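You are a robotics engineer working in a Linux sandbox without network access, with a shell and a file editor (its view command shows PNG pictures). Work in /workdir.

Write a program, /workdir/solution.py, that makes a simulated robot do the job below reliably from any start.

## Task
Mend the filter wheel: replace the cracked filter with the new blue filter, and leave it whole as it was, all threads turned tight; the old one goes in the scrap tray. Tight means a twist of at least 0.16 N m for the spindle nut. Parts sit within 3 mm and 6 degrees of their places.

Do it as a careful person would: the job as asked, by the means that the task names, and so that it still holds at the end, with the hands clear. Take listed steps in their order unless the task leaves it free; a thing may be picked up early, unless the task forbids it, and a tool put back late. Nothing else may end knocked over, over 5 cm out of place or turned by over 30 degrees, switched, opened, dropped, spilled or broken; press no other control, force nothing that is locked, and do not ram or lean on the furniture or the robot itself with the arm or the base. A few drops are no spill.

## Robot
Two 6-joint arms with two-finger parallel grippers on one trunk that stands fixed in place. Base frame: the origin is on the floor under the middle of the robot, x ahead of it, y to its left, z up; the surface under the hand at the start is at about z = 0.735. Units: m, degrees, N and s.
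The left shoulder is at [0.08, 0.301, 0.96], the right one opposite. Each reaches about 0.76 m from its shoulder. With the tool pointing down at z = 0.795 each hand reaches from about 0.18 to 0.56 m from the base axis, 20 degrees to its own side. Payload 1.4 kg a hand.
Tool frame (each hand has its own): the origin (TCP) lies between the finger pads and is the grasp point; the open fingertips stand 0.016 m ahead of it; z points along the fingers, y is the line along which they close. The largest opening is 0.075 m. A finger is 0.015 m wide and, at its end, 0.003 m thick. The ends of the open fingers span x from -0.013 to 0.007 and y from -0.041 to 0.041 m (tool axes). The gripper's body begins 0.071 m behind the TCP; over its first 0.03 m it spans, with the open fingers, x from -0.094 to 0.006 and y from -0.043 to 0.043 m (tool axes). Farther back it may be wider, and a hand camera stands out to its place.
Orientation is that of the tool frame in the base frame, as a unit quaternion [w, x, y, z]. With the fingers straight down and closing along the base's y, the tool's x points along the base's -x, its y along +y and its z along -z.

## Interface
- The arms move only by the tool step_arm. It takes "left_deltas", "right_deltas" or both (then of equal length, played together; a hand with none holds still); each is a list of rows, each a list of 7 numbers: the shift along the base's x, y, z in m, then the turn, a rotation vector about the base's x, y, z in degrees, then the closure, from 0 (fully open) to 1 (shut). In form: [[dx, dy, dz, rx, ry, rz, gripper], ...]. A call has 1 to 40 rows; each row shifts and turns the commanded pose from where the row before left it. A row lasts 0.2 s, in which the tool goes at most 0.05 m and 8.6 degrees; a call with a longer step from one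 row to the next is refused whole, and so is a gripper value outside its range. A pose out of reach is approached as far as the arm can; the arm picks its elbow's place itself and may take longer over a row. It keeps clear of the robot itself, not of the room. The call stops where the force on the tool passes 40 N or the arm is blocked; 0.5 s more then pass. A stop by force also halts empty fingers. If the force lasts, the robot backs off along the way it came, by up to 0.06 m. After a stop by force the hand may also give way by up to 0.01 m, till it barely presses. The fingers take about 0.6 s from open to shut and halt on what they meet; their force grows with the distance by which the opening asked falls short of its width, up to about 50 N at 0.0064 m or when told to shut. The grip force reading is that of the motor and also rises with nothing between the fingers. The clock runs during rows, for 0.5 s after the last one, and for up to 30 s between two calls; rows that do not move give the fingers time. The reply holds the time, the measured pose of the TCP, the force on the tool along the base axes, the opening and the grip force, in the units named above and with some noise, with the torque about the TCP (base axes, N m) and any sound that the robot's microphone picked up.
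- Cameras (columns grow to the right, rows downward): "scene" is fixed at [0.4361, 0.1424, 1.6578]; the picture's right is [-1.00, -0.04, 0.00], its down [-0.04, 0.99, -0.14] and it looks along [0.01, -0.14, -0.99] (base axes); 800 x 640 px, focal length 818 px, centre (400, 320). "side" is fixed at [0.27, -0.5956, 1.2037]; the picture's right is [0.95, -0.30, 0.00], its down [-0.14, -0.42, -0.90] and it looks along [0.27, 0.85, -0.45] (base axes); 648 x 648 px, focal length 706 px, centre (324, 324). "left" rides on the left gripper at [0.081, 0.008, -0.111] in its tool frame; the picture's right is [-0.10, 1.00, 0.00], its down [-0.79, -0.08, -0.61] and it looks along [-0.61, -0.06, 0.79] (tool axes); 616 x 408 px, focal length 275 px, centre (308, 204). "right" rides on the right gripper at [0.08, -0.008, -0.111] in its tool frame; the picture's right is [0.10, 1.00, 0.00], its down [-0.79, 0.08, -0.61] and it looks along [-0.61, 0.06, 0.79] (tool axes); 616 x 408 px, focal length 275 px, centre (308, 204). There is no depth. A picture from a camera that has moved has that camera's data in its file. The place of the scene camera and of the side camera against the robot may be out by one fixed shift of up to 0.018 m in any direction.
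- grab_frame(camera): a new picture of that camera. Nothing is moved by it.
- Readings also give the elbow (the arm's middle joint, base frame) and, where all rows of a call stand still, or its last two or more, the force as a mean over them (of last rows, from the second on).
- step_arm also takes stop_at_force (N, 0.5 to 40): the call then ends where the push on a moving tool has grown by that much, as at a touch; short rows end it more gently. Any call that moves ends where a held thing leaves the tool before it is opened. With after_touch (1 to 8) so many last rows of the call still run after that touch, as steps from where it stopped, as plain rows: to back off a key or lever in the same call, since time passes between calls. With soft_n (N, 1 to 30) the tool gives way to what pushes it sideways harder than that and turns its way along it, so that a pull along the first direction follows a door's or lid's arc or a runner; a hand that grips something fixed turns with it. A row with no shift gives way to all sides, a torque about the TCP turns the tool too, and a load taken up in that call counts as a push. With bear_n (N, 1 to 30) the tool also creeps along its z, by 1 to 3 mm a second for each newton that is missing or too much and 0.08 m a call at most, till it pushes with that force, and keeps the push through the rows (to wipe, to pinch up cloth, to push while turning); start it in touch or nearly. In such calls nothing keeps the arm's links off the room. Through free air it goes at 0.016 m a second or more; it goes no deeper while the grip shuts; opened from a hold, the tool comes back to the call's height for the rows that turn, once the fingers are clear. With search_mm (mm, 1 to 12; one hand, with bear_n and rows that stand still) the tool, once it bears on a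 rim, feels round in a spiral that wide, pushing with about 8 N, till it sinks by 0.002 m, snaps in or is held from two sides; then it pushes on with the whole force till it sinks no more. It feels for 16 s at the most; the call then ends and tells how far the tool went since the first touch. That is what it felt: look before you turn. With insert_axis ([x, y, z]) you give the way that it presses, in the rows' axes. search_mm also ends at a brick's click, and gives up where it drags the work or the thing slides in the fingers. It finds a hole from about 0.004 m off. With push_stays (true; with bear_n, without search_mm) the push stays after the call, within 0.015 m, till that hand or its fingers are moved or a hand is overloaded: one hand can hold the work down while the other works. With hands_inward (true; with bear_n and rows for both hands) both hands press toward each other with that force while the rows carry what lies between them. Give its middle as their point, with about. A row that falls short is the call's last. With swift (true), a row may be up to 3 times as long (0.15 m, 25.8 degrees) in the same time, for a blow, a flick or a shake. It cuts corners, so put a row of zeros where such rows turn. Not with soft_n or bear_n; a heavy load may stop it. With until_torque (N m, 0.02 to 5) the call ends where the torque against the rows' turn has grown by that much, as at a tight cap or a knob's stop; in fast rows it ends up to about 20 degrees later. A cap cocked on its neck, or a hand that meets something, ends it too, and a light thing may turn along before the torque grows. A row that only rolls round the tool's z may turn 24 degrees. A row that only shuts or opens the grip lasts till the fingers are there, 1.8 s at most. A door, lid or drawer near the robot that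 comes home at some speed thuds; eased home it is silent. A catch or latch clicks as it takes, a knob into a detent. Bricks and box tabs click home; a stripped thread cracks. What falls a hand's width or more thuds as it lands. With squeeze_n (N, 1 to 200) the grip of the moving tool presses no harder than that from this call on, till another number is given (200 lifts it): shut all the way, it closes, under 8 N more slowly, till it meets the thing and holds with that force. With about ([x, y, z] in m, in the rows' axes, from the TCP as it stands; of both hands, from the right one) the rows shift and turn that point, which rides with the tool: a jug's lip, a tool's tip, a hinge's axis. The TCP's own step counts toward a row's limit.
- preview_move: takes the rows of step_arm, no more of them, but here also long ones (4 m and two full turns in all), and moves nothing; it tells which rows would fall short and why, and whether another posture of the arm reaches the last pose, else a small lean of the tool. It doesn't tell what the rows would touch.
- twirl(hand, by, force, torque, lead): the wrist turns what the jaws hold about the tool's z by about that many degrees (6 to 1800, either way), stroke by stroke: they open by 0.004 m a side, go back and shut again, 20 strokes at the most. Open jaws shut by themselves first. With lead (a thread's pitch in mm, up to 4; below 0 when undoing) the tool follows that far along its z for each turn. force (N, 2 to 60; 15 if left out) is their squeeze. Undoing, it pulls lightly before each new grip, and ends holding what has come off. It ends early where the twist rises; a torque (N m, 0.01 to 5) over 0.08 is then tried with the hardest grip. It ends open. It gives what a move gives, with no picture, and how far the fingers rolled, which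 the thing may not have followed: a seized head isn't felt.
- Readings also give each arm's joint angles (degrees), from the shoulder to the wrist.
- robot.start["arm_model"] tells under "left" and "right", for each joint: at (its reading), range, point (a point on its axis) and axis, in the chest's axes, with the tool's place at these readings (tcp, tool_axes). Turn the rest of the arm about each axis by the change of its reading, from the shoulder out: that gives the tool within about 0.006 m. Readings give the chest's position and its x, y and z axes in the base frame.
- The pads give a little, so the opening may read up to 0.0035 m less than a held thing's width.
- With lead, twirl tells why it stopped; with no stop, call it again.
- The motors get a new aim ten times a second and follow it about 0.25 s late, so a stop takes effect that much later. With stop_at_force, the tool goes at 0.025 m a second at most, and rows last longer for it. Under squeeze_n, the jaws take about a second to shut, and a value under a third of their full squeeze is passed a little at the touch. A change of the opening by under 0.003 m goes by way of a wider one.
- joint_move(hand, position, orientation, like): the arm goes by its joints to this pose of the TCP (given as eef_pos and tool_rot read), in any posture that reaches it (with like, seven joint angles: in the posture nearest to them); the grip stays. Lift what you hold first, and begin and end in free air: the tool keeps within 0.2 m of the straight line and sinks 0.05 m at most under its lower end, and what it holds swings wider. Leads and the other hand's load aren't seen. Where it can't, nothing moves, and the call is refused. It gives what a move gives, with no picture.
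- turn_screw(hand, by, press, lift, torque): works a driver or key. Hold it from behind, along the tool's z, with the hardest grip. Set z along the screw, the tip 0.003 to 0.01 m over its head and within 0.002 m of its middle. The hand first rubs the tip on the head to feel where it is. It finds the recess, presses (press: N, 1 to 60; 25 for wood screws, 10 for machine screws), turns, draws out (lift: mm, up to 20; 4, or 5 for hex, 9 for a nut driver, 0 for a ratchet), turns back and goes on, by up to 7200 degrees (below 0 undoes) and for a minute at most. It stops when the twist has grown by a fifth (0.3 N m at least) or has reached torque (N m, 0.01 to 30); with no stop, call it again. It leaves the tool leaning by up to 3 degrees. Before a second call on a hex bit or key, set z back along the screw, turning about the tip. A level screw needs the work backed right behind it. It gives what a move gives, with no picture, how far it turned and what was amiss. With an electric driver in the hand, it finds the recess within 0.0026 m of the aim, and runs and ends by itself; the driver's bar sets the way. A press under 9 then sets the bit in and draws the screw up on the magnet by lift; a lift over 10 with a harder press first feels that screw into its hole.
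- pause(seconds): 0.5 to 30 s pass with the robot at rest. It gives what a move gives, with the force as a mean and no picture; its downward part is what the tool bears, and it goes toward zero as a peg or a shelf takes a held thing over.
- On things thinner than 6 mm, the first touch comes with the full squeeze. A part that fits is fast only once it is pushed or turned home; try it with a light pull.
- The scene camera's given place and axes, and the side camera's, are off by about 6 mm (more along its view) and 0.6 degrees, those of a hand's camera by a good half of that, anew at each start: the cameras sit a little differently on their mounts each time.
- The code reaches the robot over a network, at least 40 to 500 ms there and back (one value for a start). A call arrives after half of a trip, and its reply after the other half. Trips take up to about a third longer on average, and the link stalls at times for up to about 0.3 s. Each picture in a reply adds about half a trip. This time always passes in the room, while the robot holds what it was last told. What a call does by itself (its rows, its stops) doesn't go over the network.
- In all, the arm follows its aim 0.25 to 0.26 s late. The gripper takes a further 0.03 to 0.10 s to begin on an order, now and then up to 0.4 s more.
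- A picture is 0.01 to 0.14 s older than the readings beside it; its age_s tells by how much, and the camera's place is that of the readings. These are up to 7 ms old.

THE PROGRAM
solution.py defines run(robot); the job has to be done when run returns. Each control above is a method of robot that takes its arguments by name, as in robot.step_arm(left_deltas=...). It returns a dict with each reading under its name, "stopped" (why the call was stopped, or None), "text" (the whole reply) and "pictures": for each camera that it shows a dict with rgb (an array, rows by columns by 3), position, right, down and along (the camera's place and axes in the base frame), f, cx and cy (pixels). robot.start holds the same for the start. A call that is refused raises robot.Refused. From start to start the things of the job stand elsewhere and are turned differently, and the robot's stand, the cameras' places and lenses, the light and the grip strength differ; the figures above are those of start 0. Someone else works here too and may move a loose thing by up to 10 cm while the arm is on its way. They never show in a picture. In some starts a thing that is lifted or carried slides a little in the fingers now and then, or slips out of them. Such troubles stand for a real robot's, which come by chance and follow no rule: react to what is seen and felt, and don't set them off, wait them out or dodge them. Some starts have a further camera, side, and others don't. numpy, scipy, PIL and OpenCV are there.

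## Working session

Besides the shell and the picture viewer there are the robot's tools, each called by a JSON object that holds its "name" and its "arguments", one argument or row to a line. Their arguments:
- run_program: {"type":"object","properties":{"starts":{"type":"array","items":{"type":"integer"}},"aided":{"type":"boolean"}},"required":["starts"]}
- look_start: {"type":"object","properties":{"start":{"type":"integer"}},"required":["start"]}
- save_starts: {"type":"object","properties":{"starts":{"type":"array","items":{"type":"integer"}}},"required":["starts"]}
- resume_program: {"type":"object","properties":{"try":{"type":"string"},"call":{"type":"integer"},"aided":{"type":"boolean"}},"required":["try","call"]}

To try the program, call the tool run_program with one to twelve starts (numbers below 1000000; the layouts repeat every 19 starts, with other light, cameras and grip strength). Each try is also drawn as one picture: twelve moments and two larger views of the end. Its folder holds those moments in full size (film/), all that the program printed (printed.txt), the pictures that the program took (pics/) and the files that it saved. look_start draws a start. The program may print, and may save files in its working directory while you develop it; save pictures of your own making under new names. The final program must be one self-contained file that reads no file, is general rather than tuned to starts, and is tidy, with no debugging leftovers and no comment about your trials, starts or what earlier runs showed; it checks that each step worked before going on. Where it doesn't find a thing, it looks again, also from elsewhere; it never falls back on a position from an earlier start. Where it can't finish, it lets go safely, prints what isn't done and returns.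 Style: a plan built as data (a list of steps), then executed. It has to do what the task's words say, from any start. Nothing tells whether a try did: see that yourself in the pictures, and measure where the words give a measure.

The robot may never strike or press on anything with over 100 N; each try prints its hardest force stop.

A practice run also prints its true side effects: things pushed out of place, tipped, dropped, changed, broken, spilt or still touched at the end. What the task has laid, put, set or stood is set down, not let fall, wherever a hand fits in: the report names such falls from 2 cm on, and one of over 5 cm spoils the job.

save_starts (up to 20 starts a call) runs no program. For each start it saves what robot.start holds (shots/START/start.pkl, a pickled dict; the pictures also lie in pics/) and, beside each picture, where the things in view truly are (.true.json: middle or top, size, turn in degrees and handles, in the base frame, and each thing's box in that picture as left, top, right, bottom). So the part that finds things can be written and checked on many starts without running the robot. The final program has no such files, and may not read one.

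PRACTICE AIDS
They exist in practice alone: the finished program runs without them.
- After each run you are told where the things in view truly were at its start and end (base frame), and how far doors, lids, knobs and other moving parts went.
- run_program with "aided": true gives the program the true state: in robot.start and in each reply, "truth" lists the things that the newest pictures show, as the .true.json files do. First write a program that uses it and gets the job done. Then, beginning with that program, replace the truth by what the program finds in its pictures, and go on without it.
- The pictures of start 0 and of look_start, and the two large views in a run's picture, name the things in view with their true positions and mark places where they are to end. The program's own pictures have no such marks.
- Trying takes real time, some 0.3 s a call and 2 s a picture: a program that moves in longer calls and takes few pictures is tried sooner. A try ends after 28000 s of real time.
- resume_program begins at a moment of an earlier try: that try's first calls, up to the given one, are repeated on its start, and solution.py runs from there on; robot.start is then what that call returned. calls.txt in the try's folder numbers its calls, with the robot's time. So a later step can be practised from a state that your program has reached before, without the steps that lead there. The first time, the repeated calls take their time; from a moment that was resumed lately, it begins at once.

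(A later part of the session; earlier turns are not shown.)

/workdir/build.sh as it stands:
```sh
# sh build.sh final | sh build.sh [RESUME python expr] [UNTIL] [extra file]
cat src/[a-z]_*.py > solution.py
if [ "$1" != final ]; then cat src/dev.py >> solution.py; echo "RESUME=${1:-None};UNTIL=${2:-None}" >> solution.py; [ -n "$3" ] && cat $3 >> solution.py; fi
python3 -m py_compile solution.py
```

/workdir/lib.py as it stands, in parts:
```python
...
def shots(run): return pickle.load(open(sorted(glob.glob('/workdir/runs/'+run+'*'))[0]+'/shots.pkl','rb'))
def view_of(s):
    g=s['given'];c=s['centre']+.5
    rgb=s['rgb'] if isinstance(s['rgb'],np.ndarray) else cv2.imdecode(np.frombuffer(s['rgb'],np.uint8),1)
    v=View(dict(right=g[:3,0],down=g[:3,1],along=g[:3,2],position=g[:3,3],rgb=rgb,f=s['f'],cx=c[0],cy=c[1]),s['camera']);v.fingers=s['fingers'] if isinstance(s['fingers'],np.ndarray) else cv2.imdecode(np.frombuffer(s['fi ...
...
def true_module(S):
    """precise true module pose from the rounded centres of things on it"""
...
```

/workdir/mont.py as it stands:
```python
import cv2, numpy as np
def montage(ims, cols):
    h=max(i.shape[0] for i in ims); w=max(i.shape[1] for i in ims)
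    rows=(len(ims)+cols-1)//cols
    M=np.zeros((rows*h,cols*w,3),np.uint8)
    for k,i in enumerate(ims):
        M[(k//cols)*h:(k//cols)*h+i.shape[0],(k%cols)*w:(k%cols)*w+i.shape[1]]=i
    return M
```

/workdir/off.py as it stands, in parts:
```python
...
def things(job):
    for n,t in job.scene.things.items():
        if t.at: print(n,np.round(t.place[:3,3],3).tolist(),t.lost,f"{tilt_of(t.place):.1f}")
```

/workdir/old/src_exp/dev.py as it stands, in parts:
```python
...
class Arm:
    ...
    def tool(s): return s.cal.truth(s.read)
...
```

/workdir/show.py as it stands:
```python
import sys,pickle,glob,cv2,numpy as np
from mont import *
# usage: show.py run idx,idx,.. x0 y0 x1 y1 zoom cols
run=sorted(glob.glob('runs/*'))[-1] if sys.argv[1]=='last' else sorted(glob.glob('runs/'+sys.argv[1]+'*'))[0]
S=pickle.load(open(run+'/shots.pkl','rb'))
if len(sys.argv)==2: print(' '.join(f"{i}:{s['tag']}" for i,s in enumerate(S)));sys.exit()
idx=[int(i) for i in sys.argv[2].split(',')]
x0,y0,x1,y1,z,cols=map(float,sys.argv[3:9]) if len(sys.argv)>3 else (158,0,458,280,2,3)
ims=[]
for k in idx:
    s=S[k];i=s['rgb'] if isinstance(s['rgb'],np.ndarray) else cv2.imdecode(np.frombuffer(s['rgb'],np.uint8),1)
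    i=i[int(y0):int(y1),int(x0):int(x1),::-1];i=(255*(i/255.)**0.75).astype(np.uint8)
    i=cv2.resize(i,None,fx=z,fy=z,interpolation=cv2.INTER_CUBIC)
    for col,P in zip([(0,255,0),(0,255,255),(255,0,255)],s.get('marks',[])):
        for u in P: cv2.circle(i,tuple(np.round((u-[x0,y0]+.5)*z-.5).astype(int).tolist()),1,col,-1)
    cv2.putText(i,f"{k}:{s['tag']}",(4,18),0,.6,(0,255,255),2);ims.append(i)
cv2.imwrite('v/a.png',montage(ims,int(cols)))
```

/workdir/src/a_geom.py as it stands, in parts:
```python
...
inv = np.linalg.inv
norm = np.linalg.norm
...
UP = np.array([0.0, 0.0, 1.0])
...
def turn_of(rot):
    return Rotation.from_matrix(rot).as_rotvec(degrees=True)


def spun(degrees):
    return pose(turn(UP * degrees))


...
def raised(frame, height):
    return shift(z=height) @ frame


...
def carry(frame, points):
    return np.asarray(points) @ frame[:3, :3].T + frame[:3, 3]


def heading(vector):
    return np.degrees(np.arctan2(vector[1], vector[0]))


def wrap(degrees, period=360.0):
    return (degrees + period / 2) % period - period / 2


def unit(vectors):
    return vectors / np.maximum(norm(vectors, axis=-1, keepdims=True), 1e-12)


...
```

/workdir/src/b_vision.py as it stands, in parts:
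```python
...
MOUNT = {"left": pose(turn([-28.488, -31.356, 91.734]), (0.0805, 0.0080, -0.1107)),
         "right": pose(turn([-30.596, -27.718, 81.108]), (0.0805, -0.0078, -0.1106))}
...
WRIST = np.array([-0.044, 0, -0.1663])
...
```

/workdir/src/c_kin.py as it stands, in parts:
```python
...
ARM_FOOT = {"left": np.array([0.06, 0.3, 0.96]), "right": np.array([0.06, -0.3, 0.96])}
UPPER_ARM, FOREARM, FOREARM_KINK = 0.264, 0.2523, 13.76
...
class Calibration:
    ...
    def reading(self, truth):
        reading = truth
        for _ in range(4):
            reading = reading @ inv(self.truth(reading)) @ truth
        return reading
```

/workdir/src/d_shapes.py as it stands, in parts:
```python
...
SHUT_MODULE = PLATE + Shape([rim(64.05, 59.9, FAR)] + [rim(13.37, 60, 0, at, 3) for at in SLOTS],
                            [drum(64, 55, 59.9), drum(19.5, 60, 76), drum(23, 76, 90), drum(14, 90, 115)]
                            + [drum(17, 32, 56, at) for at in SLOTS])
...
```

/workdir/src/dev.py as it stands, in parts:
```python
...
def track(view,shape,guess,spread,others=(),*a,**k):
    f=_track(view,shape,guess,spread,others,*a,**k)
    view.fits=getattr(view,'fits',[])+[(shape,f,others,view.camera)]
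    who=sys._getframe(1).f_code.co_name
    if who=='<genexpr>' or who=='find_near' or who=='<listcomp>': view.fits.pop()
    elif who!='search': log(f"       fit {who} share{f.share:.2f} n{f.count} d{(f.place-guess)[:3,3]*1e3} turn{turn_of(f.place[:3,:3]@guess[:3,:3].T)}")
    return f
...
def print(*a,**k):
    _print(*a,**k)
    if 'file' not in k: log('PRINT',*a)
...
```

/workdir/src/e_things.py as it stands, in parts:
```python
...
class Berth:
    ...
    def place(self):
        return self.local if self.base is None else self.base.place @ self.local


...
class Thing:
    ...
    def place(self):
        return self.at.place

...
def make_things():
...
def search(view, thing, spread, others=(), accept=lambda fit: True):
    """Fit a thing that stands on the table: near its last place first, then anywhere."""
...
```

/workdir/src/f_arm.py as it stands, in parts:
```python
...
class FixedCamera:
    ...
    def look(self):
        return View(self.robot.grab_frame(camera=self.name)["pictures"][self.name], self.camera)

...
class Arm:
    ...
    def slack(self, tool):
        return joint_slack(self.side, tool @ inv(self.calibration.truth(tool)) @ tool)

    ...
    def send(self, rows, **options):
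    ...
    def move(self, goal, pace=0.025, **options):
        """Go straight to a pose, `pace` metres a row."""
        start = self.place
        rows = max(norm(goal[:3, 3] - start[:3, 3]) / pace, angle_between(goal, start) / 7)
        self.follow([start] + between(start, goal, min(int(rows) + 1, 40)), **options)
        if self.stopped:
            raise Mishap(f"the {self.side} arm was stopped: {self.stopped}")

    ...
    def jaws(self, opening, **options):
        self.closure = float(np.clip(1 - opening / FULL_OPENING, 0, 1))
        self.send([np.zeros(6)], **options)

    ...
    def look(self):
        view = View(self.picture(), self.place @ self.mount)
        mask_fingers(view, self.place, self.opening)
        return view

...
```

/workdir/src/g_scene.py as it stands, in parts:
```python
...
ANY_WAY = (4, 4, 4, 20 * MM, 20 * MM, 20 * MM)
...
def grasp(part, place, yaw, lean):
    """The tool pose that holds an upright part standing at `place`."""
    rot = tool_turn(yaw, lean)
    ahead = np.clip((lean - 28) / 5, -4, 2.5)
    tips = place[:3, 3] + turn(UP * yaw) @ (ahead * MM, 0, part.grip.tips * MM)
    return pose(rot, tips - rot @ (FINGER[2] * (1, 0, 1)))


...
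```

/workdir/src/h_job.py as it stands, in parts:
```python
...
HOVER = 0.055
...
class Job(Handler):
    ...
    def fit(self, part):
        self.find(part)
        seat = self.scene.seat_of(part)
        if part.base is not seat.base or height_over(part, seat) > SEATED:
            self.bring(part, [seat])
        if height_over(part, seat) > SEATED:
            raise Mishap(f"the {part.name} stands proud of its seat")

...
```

View /workdir/v/a.png

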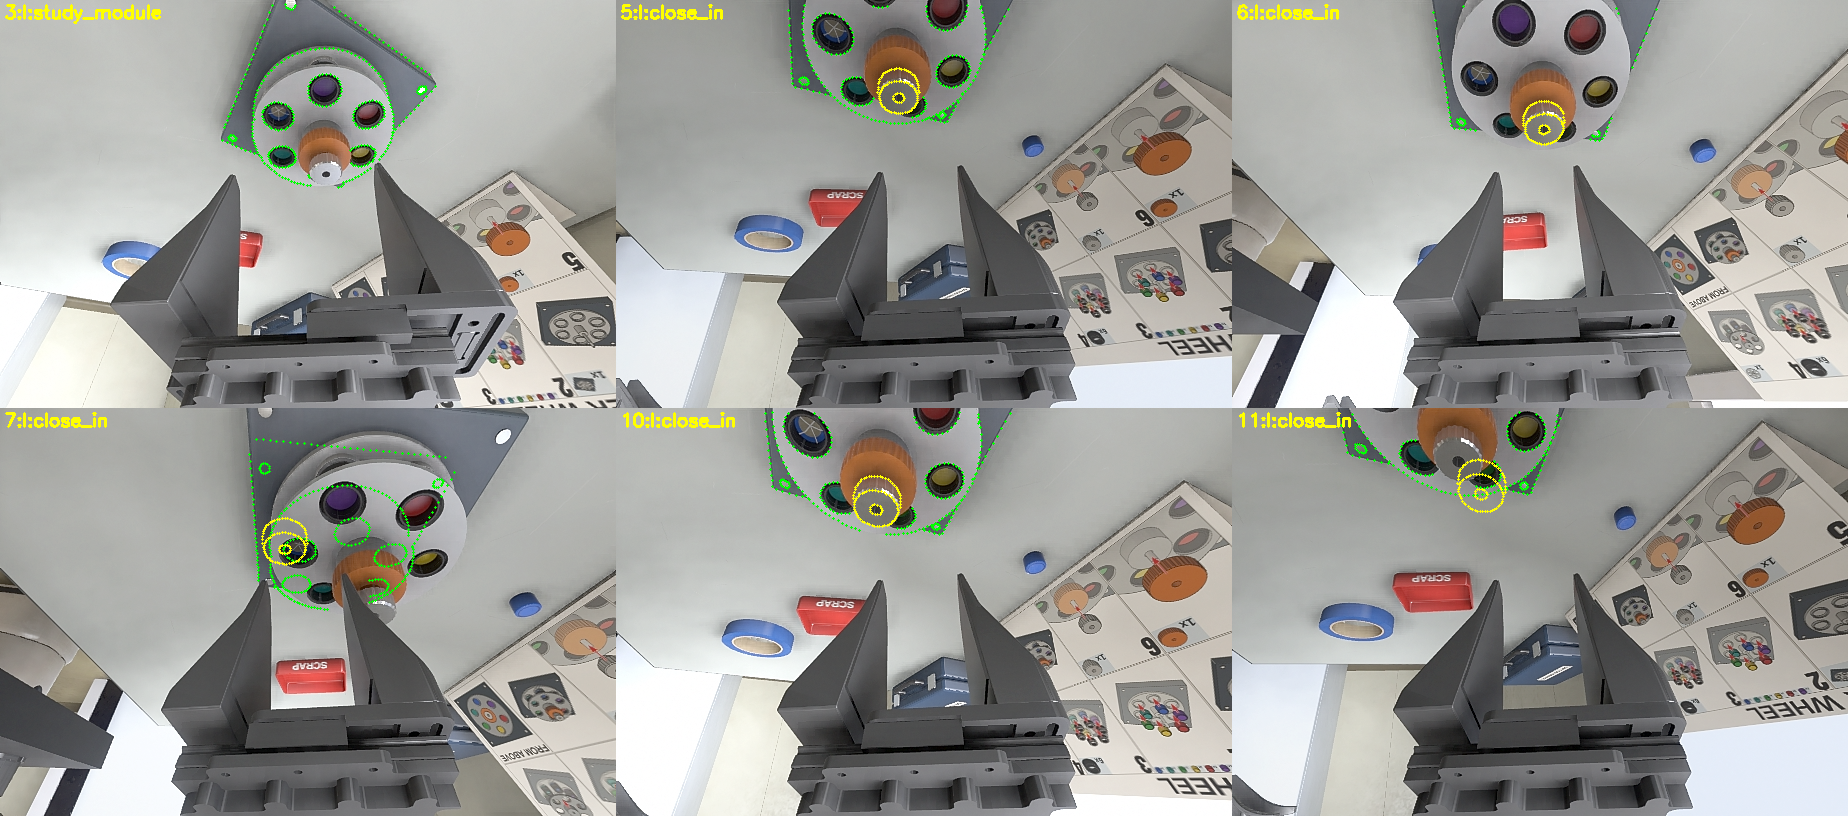

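```bash
cd /workdir; cat > t.py <<'E'
from lib import *
def angles(side,tool):
    wrist = carry(tool, WRIST) - ARM_FOOT[side]
    out = unit(wrist * (1, 1, 0));across = np.cross(UP, out);fingers = tool[:3, 2]
    link = unit(fingers - (fingers @ across) * across);reach = wrist - 0.074 * link - 0.02 * out;span = norm(reach)
    elbow = np.arccos(min(1,(span ** 2 - UPPER_ARM ** 2 - FOREARM ** 2) / (2 * UPPER_ARM * FOREARM)))
    shoulder = (np.arctan2(reach @ out, reach[2]) - np.arctan2(FOREARM * np.sin(elbow), UPPER_ARM + FOREARM * np.cos(elbow)))
    pitch = np.degrees(np.arctan2(link @ out, link[2]) - shoulder - elbow) - FOREARM_KINK
    roll = np.degrees(np.arccos(np.clip(tool[:3, 0] @ np.cross(across, link), -1, 1)))
    return np.array([heading(out),np.degrees(shoulder),np.degrees(elbow),pitch,np.degrees(np.arcsin(fingers@across)),roll])
if __name__=='__main__':
  S=shots(sys.argv[1]);TM=true_module(S)
  for i,s in enumerate(S):
    if s['tag'][0]!='l': continue
    v=view_of(s);v.camera=s['given'];th=make_things()['module']
    f=search(v,th,ANY_WAY)
    if not f: print(i,'none');continue
    M=TM if abs(wrap(heading(f.place[:3,0])-heading(TM[:3,0])))<90 else TM@spun(180)
    W=M@inv(f.place);rd=s['given']@inv(MOUNT['left']);tr=W@rd
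    print(i,s['call'],f"{f.share:.2f}",'read',angles('left',rd),'true-read',angles('left',tr)-angles('left',rd),(tr-rd)[:3,3]*1e3,turn_of(W[:3,:3]))
E
python3 t.py 027_start100
```

```text
1 10 0.95 read [-17.75  43.64  44.93  65.61   0.4    1.14] true-read [ 0.26 -6.56 10.16 -8.62 -0.78  4.53] [-2.62 -3.02  5.36] [-3.33 -4.21  4.44]
2 12 0.94 read [-22.12  43.01  44.97  70.27  10.58  34.96] true-read [-0.03 -6.65 10.23 -8.66 -0.55  4.86] [-1.33 -4.62  4.48] [-3.55 -4.97  4.57]
3 14 0.96 read [-14.3   47.33  39.2   74.76  -6.35  40.84] true-read [ 0.37 -6.34 10.   -8.3  -0.94 -4.27] [-3.28 -1.59  3.86] [-2.43 -3.64  4.46]
5 none
6 none
7 24 0.95 read [-15.62  56.91  32.09  74.03 -13.49  63.75] true-read [  0.49 -11.93  24.08 -14.78  -0.58  -4.37] [-29.68   8.93 -10.5 ] [-1.3  -1.29  4.67]
8 25 0.74 read [-15.61  57.31  31.67  75.61 -13.21  63.69] true-read [   1.89    8.65  -17.34 -340.29    1.43   58.71] [15.43 14.64  3.47] [ -3.13  -1.88 -55.27]
10 none
11 none
12 36 0.96 read [-14.15  68.13   8.44  82.64 -15.25  49.21] true-read [  0.49  -9.43  17.07 -11.91  -0.68  -4.26] [ 2.04 -0.27  6.71] [-2.04 -2.72  4.43]
14 none
```

```bash
cd /workdir; cat > t2.py <<'E'
from t import *
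S=shots(sys.argv[1]);TM=true_module(S)
for i,s in enumerate(S):
    if s['tag'][0]!='l': continue
    v=view_of(s);mod=s['places']['module'][0]
    f=track(v,SHUT_MODULE,mod,ANY_WAY)
    M=TM if abs(wrap(heading(mod[:3,0])-heading(TM[:3,0])))<90 else TM@spun(180)
    cam=M@inv(f.place)@s['camera'];W=cam@inv(s['given']);rd=s['given']@inv(MOUNT['left']);tr=W@rd
    print(i,s['call'],f"{f.share:.2f}",'read',angles('left',rd),'true-read',angles('left',tr)-angles('left',rd),(tr-rd)[:3,3]*1e3,turn_of(W[:3,:3]))
E
python3 t2.py 027_start100; cat runs/027_start100/pics/023_left.json; grep -l "near NONE" runs/02[567]*/log.txt | while read f; do echo $f $(grep -c "near NONE" $f); done | tr '\n' ';'
```

```text
1 10 0.95 read [-17.75  43.64  44.93  65.61   0.4    1.14] true-read [ 0.26 -6.56 10.17 -8.62 -0.78  4.53] [-2.62 -3.01  5.36] [-3.33 -4.21  4.44]
2 12 0.94 read [-22.12  43.01  44.97  70.27  10.58  34.96] true-read [-0.03 -6.65 10.25 -8.67 -0.55  4.86] [-1.34 -4.63  4.48] [-3.55 -4.98  4.57]
3 14 0.96 read [-14.3   47.33  39.2   74.76  -6.35  40.84] true-read [ 0.37 -6.34 10.01 -8.3  -0.94 -4.27] [-3.28 -1.59  3.86] [-2.43 -3.64  4.46]
5 19 0.94 read [-14.87  59.15  21.56  78.72 -12.81  49.67] true-read [  0.51  -8.88  10.74 -10.79  -0.79  -4.35] [12.75 -3.38 28.27] [-3.56 -7.28  4.52]
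6 22 0.97 read [-15.52  65.27  12.71  87.97 -13.55  61.39] true-read [  0.47 -14.29  21.72 -16.6   -0.67  -4.44] [ 6.23 -1.38 23.38] [-3.14 -7.54  4.71]
7 24 0.10 read [-15.62  56.91  32.09  74.03 -13.49  63.75] true-read [ 1.24 -3.47  1.11 -5.3  -1.53 -4.97] [20.42 -0.88 24.87] [-3.7  -5.67  5.84]
8 25 0.12 read [-15.61  57.31  31.67  75.61 -13.21  63.69] true-read [ -0.86  -6.3    6.94 -11.6    1.42  -4.6 ] [ 24.4  -12.1   22.49] [-1.93 -9.79  3.78]
10 32 0.96 read [-14.18  68.69   8.69  83.77 -15.09  48.94] true-read [ 0.54 -6.8   6.35 -8.7  -0.73 -4.28] [22.53 -5.02 32.46] [-3.29 -7.42  4.48]
11 35 0.09 read [-14.19  68.     8.47  82.28 -15.25  49.15] true-read [  2.88 -15.95  27.17 -22.23  -7.6   -2.64] [15.74 -0.83 22.62] [-10.02  -8.12   3.6 ]
12 36 0.14 read [-14.15  68.13   8.44  82.64 -15.25  49.21] true-read [ 1.07 -1.92 -1.1  -5.93 -2.34 -6.14] [27.   -6.75 24.74] [-5.07 -6.18  6.38]
14 41 0.97 read [-14.2   68.13   9.47  83.41 -15.29  49.18] true-read [ 0.63 -8.05  8.25 -9.98 -0.81 -4.27] [22.89 -4.5  35.05] [-3.54 -8.    4.54]
{"position": [0.5067, 0.2696, 0.9779], "right": [0.9455, 0.3243, -0.0277], "down": [0.2198, -0.5732, 0.7894], "along": [0.2401, -0.7525, -0.6133], "f": 275.1, "cx": 308.0, "cy": 204.0, "age_s": 0.136}runs/025_start9/log.txt 4;runs/026_start12/log.txt 1;runs/027_start100/log.txt 9;
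```

```bash
cd /workdir; python3 show.py 027_start100 7,8,10,11,12,14 0 0 616 408 1 3; for i in 023 026 028 029 ; do cat runs/027_start100/pics/${i}_left.json; echo; done; ls runs/027_start100/pics | tail -22 | tr '\n' ' '; python3 - <<'E'
import pickle
d=pickle.load(open('/workdir/shots/5/start.pkl','rb'))
import pprint
pprint.pprint(d['arm_model']['left'])
E
```

```text
{"position": [0.5067, 0.2696, 0.9779], "right": [0.9455, 0.3243, -0.0277], "down": [0.2198, -0.5732, 0.7894], "along": [0.2401, -0.7525, -0.6133], "f": 275.1, "cx": 308.0, "cy": 204.0, "age_s": 0.136}
{"position": [0.5241, 0.2717, 0.9682], "right": [0.9889, 0.1205, -0.0866], "down": [0.1434, -0.6249, 0.7674], "along": [0.0384, -0.7713, -0.6353], "f": 275.1, "cx": 308.0, "cy": 204.0, "age_s": 0.115}
{"position": [0.5242, 0.2731, 0.9512], "right": [0.9965, 0.0783, -0.0294], "down": [0.0718, -0.6185, 0.7825], "along": [0.0431, -0.7818, -0.622], "f": 275.1, "cx": 308.0, "cy": 204.0, "age_s": 0.116}
{"position": [0.521, 0.2744, 0.9513], "right": [0.9953, 0.0802, -0.0537], "down": [0.0923, -0.6278, 0.7729], "along": [0.0283, -0.7743, -0.6323], "f": 275.1, "cx": 308.0, "cy": 204.0, "age_s": 0.117}
019_scene.json 019_scene.png 023_left.json 023_left.png 026_left.json 026_left.png 028_left.json 028_left.png 029_left.json 029_left.png 035_scene.json 035_scene.png 039_left.json 039_left.png 042_left.json 042_left.png 043_left.json 043_left.png 046_scene.json 046_scene.png 050_left.json 050_left.png {'at': [12.45, 8.3, 0.0, 92.72, 79.37, 90.09, 12.24],
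 'axis': [[0.0, 0.0, -1.0],
          [0.2156, 0.9765, 0.0],
          [0.0, 0.0, 0.0],
          [0.2156, 0.9765, 0.0],
          [0.2156, 0.9765, 0.0],
          [0.9765, -0.2156, -0.0068],
          [0.0063, -0.003, 1.0]],
 'point': [[0.06, 0.3, -0.0409],
           [0.0795, 0.2957, 0.0],
           [0.0795, 0.2957, 0.0],
           [0.1167, 0.2874, 0.2612],
           [0.3628, 0.2331, 0.2733],
           [0.4008, 0.2247, 0.1991],
           [0.362, 0.2334, 0.164]],
 'range': [[-148.0, 173.0],
           [-88.0, 118.0],
           [0.0, 0.0],
           [2.0, 175.0],
           [-88.0, 88.0],
           [2.0, 178.0],
           [-118.0, 118.0]],
 'slides': [False, False, False, False, False, False, False],
 'tcp': [0.3172, 0.2339, 0.0333],
 'tool_axes': [[-1.0, 0.0038, 0.0063],
               [0.0038, 1.0, 0.0029],
               [-0.0063, 0.003, -1.0]]}
```

View /workdir/v/a.png

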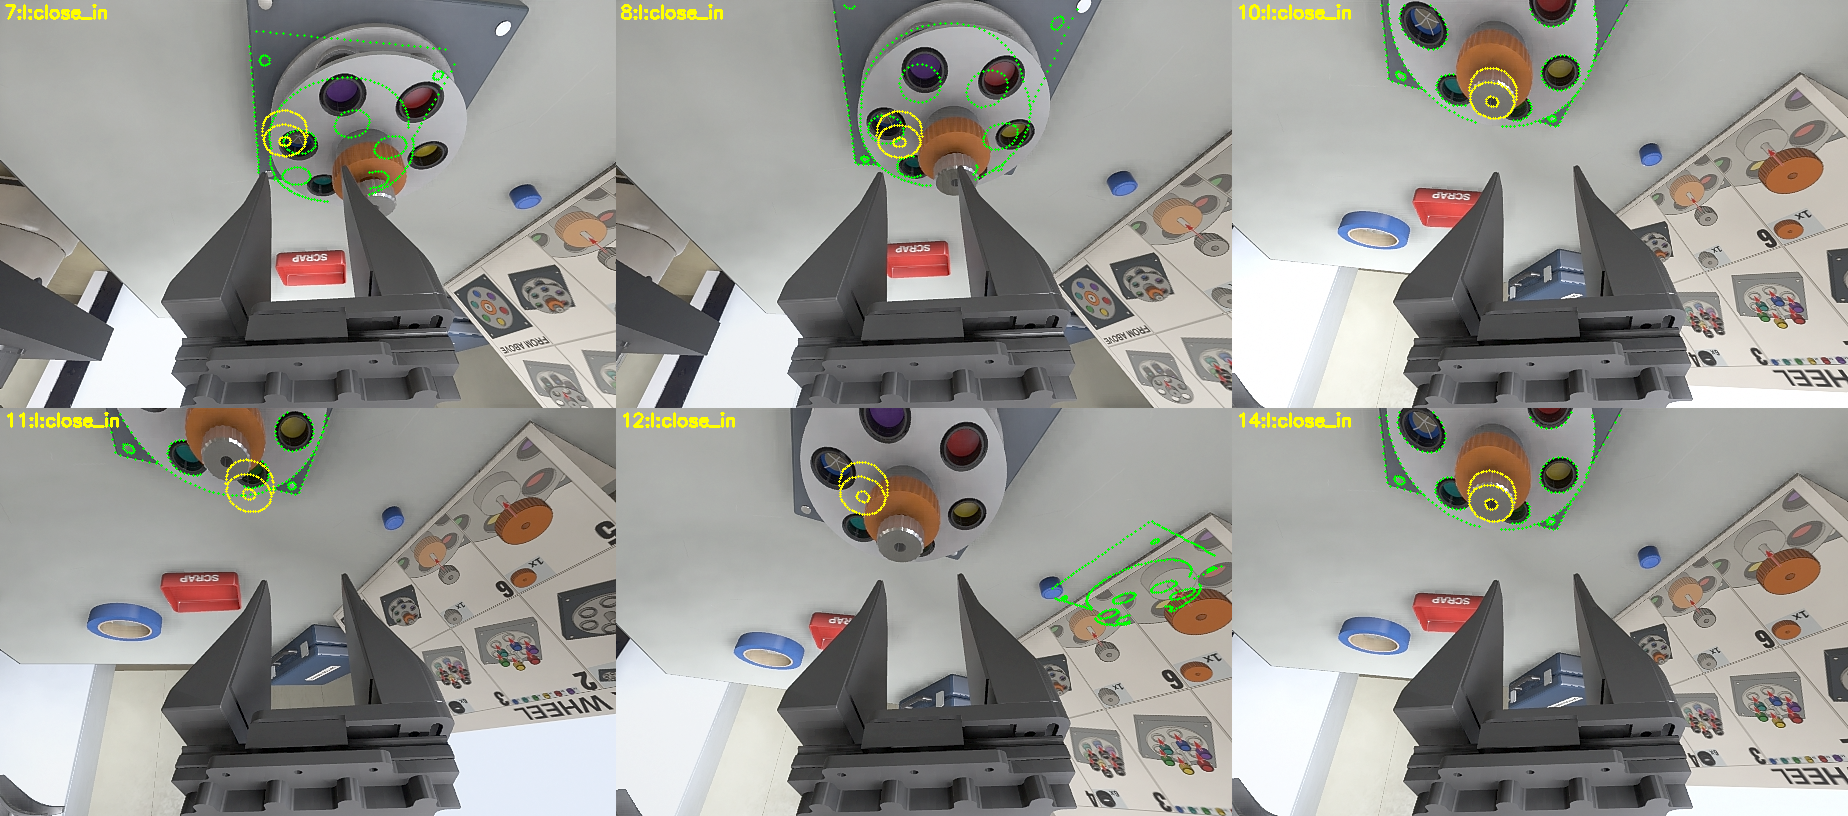

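```bash
cd /workdir; cat > x_osc.py <<'E'
def extra(job):
    arm,nut,sc=job.arms['left'],job.scene.things['spindle nut'],job.scene
    arm.jaws(.04)
    for yaw,leans in((-61,(34,28,24,21,18,16,14,24)),(-17,(28,20,16,13,10,8))):
      for lean in leans:
        goal=raised(grasp(nut,nut.place,yaw,lean),HOVER)
        arm.move(goal)
        print('yaw',yaw,'lean',lean,'slack %.1f'%arm.slack(goal),'short',(arm.place-goal)[:3,3]*1e3,'reach' in DEV['reply']['text'])
        for k in range(4):
            arm.send([np.zeros(6)]);r=DEV['reply'];q=np.array(r['left_joint angles'])
            v=arm.look();fit=search(v,sc.module,(6,6,6,.04,.04,.04))
            e=(sc.module.place@inv(fit.place)@arm.place) if fit else None
            print('   ',q,arm.reading[:3,3]*1e3,np.array(r['left_wrist_force']),*(((e-arm.place)[:3,3]*1e3,turn_of(e[:3,:3]@arm.place[:3,:3].T)) if fit else ()))
E
sh build.sh "('027_start100',1)" 1 x_osc.py
```

```text
(no output)
```

{"name": "resume_program", "arguments": {
  "try": "027_start100",
  "call": 16,
  "aided": true
}}

```text
start 100: the program ran to its end; ended at 131 s after 127 calls; force stops 0; side effects: none; picture: runs/028_start100/film.png
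truly, at the start (base frame, m): filter module middle [0.541, 0.162, 0.786], turned -86.0 degrees; blue filter middle [0.76, 0.084, 0.744], turned 83.0 degrees; baffle ring middle [0.496, 0.159, 0.786], turned -86.0 degrees; teal filter middle [0.521, 0.121, 0.776], turned -86.0 degrees; baffle ring middle [0.521, 0.121, 0.786], turned -86.0 degrees; green filter middle [0.566, 0.124, 0.776], turned -86.0 degrees; baffle ring middle [0.566, 0.124, 0.786], turned -86.0 degrees; yellow filter middle [0.586, 0.165, 0.776], turned -86.0 degrees; baffle ring middle [0.586, 0.165, 0.786], turned -86.0 degrees; red filter middle [0.561, 0.202, 0.776], turned -86.0 degrees; baffle ring middle [0.561, 0.202, 0.786], turned -86.0 degrees; purple filter middle [0.516, 0.199, 0.776], turned -86.0 degrees; baffle ring middle [0.516, 0.199, 0.786], turned -86.0 degrees; wheel cover middle [0.541, 0.162, 0.801], turned -86.0 degrees; belt pulley middle [0.541, 0.162, 0.818], turned -86.0 degrees; spindle nut middle [0.541, 0.162, 0.834], turned -86.0 degrees
truly, at the end (base frame, m): filter module middle [0.541, 0.162, 0.786], turned -86.0 degrees; blue filter middle [0.76, 0.084, 0.744], turned 83.0 degrees; baffle ring middle [0.496, 0.159, 0.786], turned -86.0 degrees; teal filter middle [0.521, 0.121, 0.776], turned -86.0 degrees; baffle ring middle [0.521, 0.121, 0.786], turned -86.0 degrees; green filter middle [0.566, 0.124, 0.776], turned -86.0 degrees; baffle ring middle [0.566, 0.124, 0.786], turned -86.0 degrees; yellow filter middle [0.586, 0.165, 0.776], turned -86.0 degrees; baffle ring middle [0.586, 0.165, 0.786], turned -86.0 degrees; red filter middle [0.561, 0.202, 0.776], turned -86.0 degrees; baffle ring middle [0.561, 0.202, 0.786], turned -86.0 degrees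; purple filter middle [0.516, 0.199, 0.776], turned -86.0 degrees; baffle ring middle [0.516, 0.199, 0.786], turned -86.0 degrees; wheel cover middle [0.541, 0.162, 0.801], turned -86.0 degrees; belt pulley middle [0.541, 0.162, 0.818], turned -86.0 degrees; spindle nut middle [0.541, 0.162, 0.834], turned -86.0 degrees
] [ 2.5 -1.1  0.7] [-0.73  0.76 -1.04] [0.04 0.15 0.2 ]
    [15.8 51.3  0.  49.1 64.1 89.8 -5.8] [541.8 167.8 896.2] [ 3.1 -0.6  1.5] [-0.77  0.78 -1.02] [0.05 0.17 0.2 ]
    [15.8 51.3  0.  49.1 64.1 89.8 -5.8] [541.8 167.8 896.1] [ 2.9 -0.3  1.8] [-0.88  0.79 -1.02] [0.05 0.16 0.21]
    [15.8 51.3  0.  49.2 64.1 89.8 -5.8] [541.7 167.8 896.1] [ 2.3 -0.5  1.1] [-0.8   0.77 -1.09] [0.06 0.19 0.21]
yaw -17 lean 16 slack 4.6 short [-2.34  0.59 -3.45] False
    [15.9 60.6  0.  32.  76.6 89.9 -5.8] [541.4 167.1 893.9] [ 9.2 -3.1  1.2] [3.13 0.83 6.44] [-0.54 -1.94  0.21]
    [15.9 60.6  0.  32.3 76.6 89.9 -5.8] [540.6 167.7 892.6] [ 9.4 -2.3  1.2] [-5.54  2.85 -3.97] [0.09 0.19 0.32]
    [15.9 60.6  0.  32.3 76.6 89.9 -5.8] [540.5 167.7 892.7] [ 7.7 -2.6  1.8] [-5.48  2.86 -4.01] [0.08 0.19 0.31]
    [15.9 60.6  0.  32.3 76.6 89.9 -5.8] [540.5 167.7 892.7] [ 8.8 -2.2  1.1] [-5.51  2.86 -3.98] [0.07 0.18 0.31]
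yaw -17 lean 13 slack -15.8 short [-1.38  0.16 -0.64] False
    [15.9 65.6  0.  21.9 83.6 89.9 -5.8] [538.4 168.  894.7] [ 6.1 -2.6 -0.3]
    [15.9 65.5  0.  22.3 82.7 89.9 -5.8] [541.3 166.9 894.9] [ 5.  -0.9 -1. ] [-17.89   6.74  -8.96] [0.09 0.27 0.26]
    [15.9 65.5  0.  22.3 82.7 89.9 -5.8] [541.3 166.9 894.9] [ 5.2 -2.5  0.6] [-17.94   6.72  -8.9 ] [0.08 0.25 0.26]
    [15.9 65.5  0.  22.3 82.7 89.9 -5.8] [541.3 166.8 895. ] [ 4.8 -0.8  0.3] [-17.95   6.81  -8.95] [0.08 0.25 0.24]
yaw -17 lean 10 slack -28.0 short [ 1.68 -0.46  2.12] True
    [15.9 68.   0.  16.2 84.9 89.9 -5.8] [546.8 165.6 899.4] [-1.9  0.8  1.4] [ -59.7  1135.18 -136.22] [ -5.79 -22.99 -24.99]
    [15.9 68.3  0.  15.8 85.7 89.9 -5.8] [544.2 166.4 897.8] [-2.6  1.   1.1] [ 4.76 -0.24  0.45] [-0.    0.23  0.26]
    [15.9 68.3  0.  15.8 85.7 89.9 -5.8] [544.2 166.4 897.8] [-2.5  0.6  0.5] [ 4.75 -0.26  0.45] [-0.01  0.2   0.26]
    [15.9 68.3  0.  15.8 85.7 89.9 -5.8] [544.2 166.3 897.8] [-1.6  0.5  1.5] [ 4.79 -0.2   0.46] [-0.    0.2   0.26]
yaw -17 lean 8 slack -36.1 short [-5.95  1.48 -4.53] True
    [16.  68.2  0.  16.3 86.3 90.  -5.8] [540.5 167.  897.1] [1.2 0.1 0.6] [-3.07  2.46 -2.53] [-0.01  0.22  0.23]
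    [16.  68.2  0.  16.3 86.3 90.  -5.8] [540.5 167.  897. ] [ 1.6 -0.8  1. ] [-3.11  2.43 -2.55] [0.01 0.25 0.23]
    [16.  68.2  0.  16.3 86.3 90.  -5.8] [540.4 167.  897. ] [ 0.  -0.1  0.9] [-3.    2.39 -2.59] [-0.    0.16  0.23]
    [16.  68.2  0.  16.4 86.3 90.  -5.8] [540.4 167.  896.9] [0.6 0.9 0.7] [-3.08  2.4  -2.57] [-0.01  0.16  0.22]
Done t=131 calls=143 pics=0
```

```bash
cd /workdir; cut -c1-200 runs/028_start100/printed.txt | head -50; grep -v "^PRINT\|share\|look" runs/028_start100/log.txt | cut -c1-260 | grep -v "extra n1 cmd\[0. 0. 0.\]"
```

```text
yaw -61 lean 34 slack 21.2 short [-2.27  1.84 -0.43] False
    [ 10.7  43.3   0.   66.   53.3  65.  -49.8] [541.  168.6 891.7] [-3.2 -0.1  0.1]
    [ 10.7  43.3   0.   65.9  53.3  65.  -49.8] [541.3 168.6 891.9] [-3.3  0.7 -1.2]
    [ 10.7  43.3   0.   65.9  53.3  65.  -49.8] [541.4 168.6 891.9] [-3.3  0.2 -0.4]
    [ 10.7  43.3   0.   65.9  53.2  65.  -49.8] [541.4 168.5 891.9] [-2.4  0.1 -0.2]
yaw -61 lean 28 slack 16.2 short [ 1.18 -0.85  0.49] False
    [ 12.3  47.9   0.   56.4  60.9  69.2 -50.1] [545.  165.6 893.8] [-3.6  0.4 -0.1]
    [ 12.4  47.9   0.   56.5  60.9  69.2 -50.1] [544.9 165.5 893.7] [-1.2 -0.2 -0.4]
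    [ 12.4  47.9   0.   56.5  60.9  69.2 -50.1] [544.9 165.5 893.6] [-1.7  1.1  0.2]
    [ 12.4  47.9   0.   56.5  60.9  69.2 -50.1] [544.9 165.5 893.5] [-1.1 -0.4 -0.6]
yaw -61 lean 24 slack 12.2 short [ 0.2  -1.06  2.42] False
    [ 13.6  51.7   0.   48.4  67.8  72.9 -49.9] [543.6 165.4 895.9] [ 2.  -0.4  1.3] [-1.12  1.97 -0.92] [0.18 0.16 0.29]
    [ 13.6  51.7   0.   48.5  67.8  72.9 -49.9] [543.7 165.4 895.8] [1.1 0.4 1.8] [-1.25  1.97 -0.94] [0.19 0.2  0.29]
    [ 13.6  51.7   0.   48.5  67.8  72.9 -49.9] [543.6 165.4 895.7] [2.6 0.3 1.1] [-1.23  1.95 -0.92] [0.28 0.16 0.29]
    [ 13.6  51.7   0.   48.5  67.8  72.9 -49.9] [543.6 165.4 895.6] [1.7 0.2 1.6] [-1.32  1.94 -0.93] [0.29 0.16 0.3 ]
yaw -61 lean 21 slack 8.5 short [-0.71  0.61 -3.4 ] False
    [ 14.2  57.4   0.   38.3  75.3  75.3 -49.2] [543.6 167.  892.5] [ 6.1 -0.9  2.2] [-3.14  2.43 -2.52] [0.2  0.21 0.24]
    [ 14.2  57.4   0.   38.3  75.3  75.3 -49.2] [543.5 167.  892.5] [6.8 0.  0.9] [-3.1   2.42 -2.51] [0.19 0.22 0.24]
    [ 14.2  57.4   0.   38.4  75.3  75.3 -49.2] [543.5 167.  892.5] [ 5.2 -0.7  1.4] [-3.16  2.36 -2.53] [0.22 0.23 0.24]
    [ 14.3  57.4   0.   38.4  75.3  75.3 -49.2] [543.5 166.9 892.4] [ 5.7 -1.   1. ] [-3.16  2.46 -2.49] [0.19 0.25 0.21]
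yaw -61 lean 18 slack 3.3 short [-2.56  0.74 -4.41] False
    [ 14.9  60.9   0.   30.9  80.3  77.1 -49.3] [544.8 166.4 895.6] [ 5.1 -0.8  1.3] [-7.18  3.43 -4.58] [0.17 0.21 0.33]
    [ 14.9  60.9   0.   30.9  80.3  77.1 -49.3] [544.7 166.4 895.6] [ 5.1 -0.6  1.1] [-7.13  3.38 -4.6 ] [0.17 0.22 0.31]
    [ 14.9  60.9   0.   30.9  80.2  77.1 -49.3] [544.7 166.4 895.5] [ 4.8 -1.   0.7] [-7.18  3.38 -4.48] [0.17 0.24 0.3 ]
    [ 14.9  60.9   0.   30.9  80.2  77.1 -49.3] [544.7 166.3 895.5] [ 4.1 -0.7  1.2] [-7.23  3.44 -4.5 ] [0.17 0.24 0.29]
yaw -61 lean 16 slack -10.6 short [-3.16  1.17 -2.89] False
    [ 15.5  67.6   0.   18.4  88.7  78.8 -49.1] [540.  167.7 891.8] [ 4.8 -0.9 -1.3]
    [ 15.5  67.2   0.   18.7  87.9  78.8 -49.1] [543.1 166.9 894. ] [ 4.1 -1.3 -0.8] [-19.19   6.94  -9.63] [0.3  0.38 0.22]
    [ 15.5  67.2   0.   18.8  87.8  78.8 -49.1] [543.  166.9 894. ] [ 3.3 -0.9 -0.2] [-19.14   6.9   -9.55] [0.31 0.39 0.23]
    [ 15.5  67.2   0.   18.8  87.8  78.8 -49.1] [543.  166.9 894. ] [ 3.8 -0.7 -0.4] [-19.19   6.9   -9.52] [0.29 0.37 0.23]
yaw -61 lean 14 slack -16.6 short [-1.99  0.85 -1.73] True
    [ 15.5  67.2   0.   18.8  87.8  78.8 -49.1] [543.  166.9 894.1] [ 3.5  0.5 -0.7] [-19.22   6.83  -9.52] [0.29 0.38 0.22]
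    [ 15.5  67.2   0.   18.8  87.8  78.9 -49.1] [543.  166.9 894.2] [ 2.3 -0.6  0.1] [-19.24   6.81  -9.56] [0.29 0.38 0.21]
    [ 15.5  67.2   0.   18.8  87.8  78.9 -49.1] [543.  166.9 894.2] [ 2.8 -0.8 -0.7] [-19.27   6.8   -9.53] [0.28 0.36 0.22]
    [ 15.5  67.2   0.   18.8  87.8  78.9 -49.1] [543.  166.9 894.2] [ 2.9 -0.5 -0.9] [-19.29   6.78  -9.49] [0.27 0.35 0.21]
yaw -61 lean 24 slack 12.2 short [ 3.96 -0.84  4.63] False
    [ 13.6  51.1   0.   49.1  66.2  73.4 -49.1] [548.6 165.4 898.4] [-8.3  2.1 -1.5]
    [ 13.6  51.4   0.   49.1  66.9  73.4 -49.1] [545.1 166.4 895.6] [-8.6  0.9 -1.2] [-2.41  0.02 -1.6 ] [ 0.22  0.23 -0.02]
    [ 13.6  51.4   0.   48.8  66.9  73.4 -49.1] [546.4 166.  896.9] [-9.   1.6 -2. ] [-1.87 -0.02 -0.94] [ 0.21  0.18 -0.06]
    [ 13.6  51.5   0.   48.8  66.9  73.4 -49.1] [546.5 166.  896.9] [-8.6  1.5 -3. ] [-1.93 -0.04 -0.92] [ 0.22  0.16 -0.04]
yaw -17 lean 28 slack 22.7 short [-1.09  0.05 -2.05] False
    [15.6 41.4  0.  69.1 46.9 88.8 -6.1] [539.2 167.6 890.1] [ 3.8 -1.3 -0.2] [-0.29  1.92  0.  ] [-0.08  0.2   0.1 ]
    [15.6 41.4  0.  69.1 46.9 88.8 -6.1] [539.2 167.5 890.1] [ 2.7 -0.8  0.3] [-0.33  1.99  0.04] [-0.07  0.21  0.09]
    [15.6 41.4  0.  69.1 46.9 88.8 -6.1] [539.2 167.5 890.1] [ 3.1 -0.2 -0.2] [-0.34  1.96  0.07] [-0.08  0.22  0.08]
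    [15.6 41.4  0.  69.1 46.9 88.8 -6.1] [539.1 167.5 890.1] [ 2.9 -0.9 -0.1] [-0.25  1.91  0.09] [-0.07  0.22  0.07]
yaw -17 lean 20 slack 12.7 short [1.38 0.4  3.11] False
    [15.8 51.3  0.  49.1 64.1 89.8 -5.8] [541.8 167.8 896.3] [ 2.5 -1.1  0.7] [-0.73  0.76 -1.04] [0.04 0.15 0.2 ]
    [15.8 51.3  0.  49.1 64.1 89.8 -5.8] [541.8 167.8 896.2] [ 3.1 -0.6  1.5] [-0.77  0.78 -1.02] [0.05 0.17 0.2 ]
    [15.8 51.3  0.  49.1 64.1 89.8 -5.8] [541.8 167.8 896.1] [ 2.9 -0.3  1.8] [-0.88  0.79 -1.02] [0.05 0.16 0.21]
    [15.8 51.3  0.  49.2 64.1 89.8 -5.8] [541.7 167.8 896.1] [ 2.3 -0.5  1.1] [-0.8   0.77 -1.09] [0.06 0.19 0.21]
STEP end call 16
  17 t26 l jaws n1 cmd[0. 0. 0.] got[0.2  0.1  0.44] at[-284.04  264.99  244.33] y-0 l0 F[2.1 0.4 0.2] Mz-0.01 w39.8
  18 t30 l extra n16 cmd[ 279.59 -257.96  -93.33] got[ 280.23 -260.37  -79.88] at[ -3.81   4.63 164.45] y-61 l33 F[-6.4  0.9 -1.5] Mz0.02 w39.8
       module NOT FOUND [0.97, 0.97, 0.97, 0.97, 0.23, 0.23, 0.21, 0.22]
       module NOT FOUND [0.94, 0.94, 0.94, 0.94, 0.22, 0.24, 0.22, 0.23]
       module NOT FOUND [0.96, 0.96, 0.96, 0.96, 0.25, 0.24, 0.23, 0.23]
       module NOT FOUND [0.96, 0.96, 0.96, 0.96, 0.22, 0.22, 0.22, 0.22]
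  27 t42 l extra n1 cmd[ 2.1  -1.89  1.29] got[ 3.25 -3.21  0.94] at[ -0.08   1.42 165.74] y-61 l29 F[-9.1  1.5 -1. ] Mz-0.06 w39.8
       module NOT FOUND [0.93, 0.93, 0.93, 0.93, 0.26, 0.23, 0.27, 0.23]
       module NOT FOUND [0.92, 0.92, 0.92, 0.92, 0.25, 0.23, 0.3, 0.26]
       module NOT FOUND [0.91, 0.91, 0.91, 0.91, 0.25, 0.23, 0.25, 0.25]
       module NOT FOUND [0.91, 0.91, 0.91, 0.91, 0.21, 0.22, 0.22, 0.15]
  36 t54 l extra n1 cmd[-1.07  1.04  0.58] got[-0.98 -0.36  2.06] at[ -0.86   0.85 167.8 ] y-61 l24 F[0.5 0.2 0.7] Mz-0.07 w39.8
  45 t59 l extra n1 cmd[ 0.55  1.05 -0.87] got[-0.28  1.5  -4.93] at[ -1.62   2.26 162.03] y-61 l20 F[-7.1  1.6 -1.2] Mz-0.02 w39.8
  54 t65 l extra n1 cmd[ 1.08 -0.58  2.96] got[-1.79  0.05 -1.86] at[ -3.32   2.11 161.03] y-61 l18 F[ 9.4 -1.9  0.1] Mz0.00 w39.8
  63 t70 l extra n1 cmd[ 0.36 -0.13  0.34] got[-3.21  0.99 -3.13] at[ -3.82   2.35 162.52] y-61 l16 F[ 0.7 -0.1  0.2] Mz-0.01 w39.8
       module NOT FOUND [0.06, 0.27, 0.09, 0.12, 0.25, 0.21, 0.19, 0.21]
  72 t78 l extra n1 cmd[ 2.22 -0.79  2.12] got[-0.01  0.    0.1 ] at[ -2.54   1.85 163.63] y-61 l16 F[ 2.9 -0.1 -1.3] Mz0.02 w39.8 | left hand out of reach, approached as far as the arm can: row 1 (row 1: joint 4 at its end (1 is at the shoulder); short by 0.0
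  81 t84 l extra n2 cmd[ 0.83 -0.36 -0.12] got[ 5.45 -0.78  6.28] at[  2.9    1.08 170.01] y-60 l25 F[ 4.  -2.   0.5] Mz0.06 w39.8
       module NOT FOUND [0.13, 0.16, 0.14, 0.12, 0.09, 0.11, 0.1, 0.16]
  90 t93 l extra n7 cmd[-6.06  1.57 -4.56] got[-5.12 -0.54 -5.3 ] at[ -3.57   0.81 163.2 ] y-17 l28 F[ 7.  -2.2  0.9] Mz-0.06 w39.8
  99 t99 l extra n2 cmd[ 2.35 -0.22  4.49] got[3.44 0.22 5.66] at[ -0.32   0.91 168.55] y-17 l21 F[ 6.4 -1.6  0.6] Mz0.04 w39.8
 108 t104 l extra n1 cmd[ 0.49 -0.74 -0.44] got[-2.15 -0.09 -5.09] at[ -3.64   0.99 161.96] y-17 l15 F[ 2.4 -0.5  1.2] Mz-0.02 w39.8
 117 t110 l extra n1 cmd[ 2.4  -0.85  3.7 ] got[ 0.55 -0.53  2.45] at[ -2.38   0.47 164.69] y-17 l15 F[-4.3  1.2  0.3] Mz-0.02 w39.8
       module NOT FOUND [0.13, 0.14, 0.15, 0.17, 0.31, 0.28, 0.24, 0.24]
 126 t119 l extra n1 cmd[ 1.97 -0.05  1.89] got[ 3.37 -0.41  3.07] at[  0.97  -0.24 167.32] y-17 l15 F[-2.6  1.   0.2] Mz0.03 w39.8 | left hand out of reach, approached as far as the arm can: row 1 (row 1: joint 4 at its end (1 is at the shoulder); short by 0.
 135 t127 l extra n1 cmd[-0.67  0.37 -0.62] got[-6.78  1.88 -6.65] at[ -6.48   1.64 160.57] y-17 l13 F[ 2.5 -0.4 -1.3] Mz0.02 w39.8 | left hand out of reach, approached as far as the arm can: row 1 (row 1: joint 4 at its end (1 is at the shoulder); short by 0.
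```

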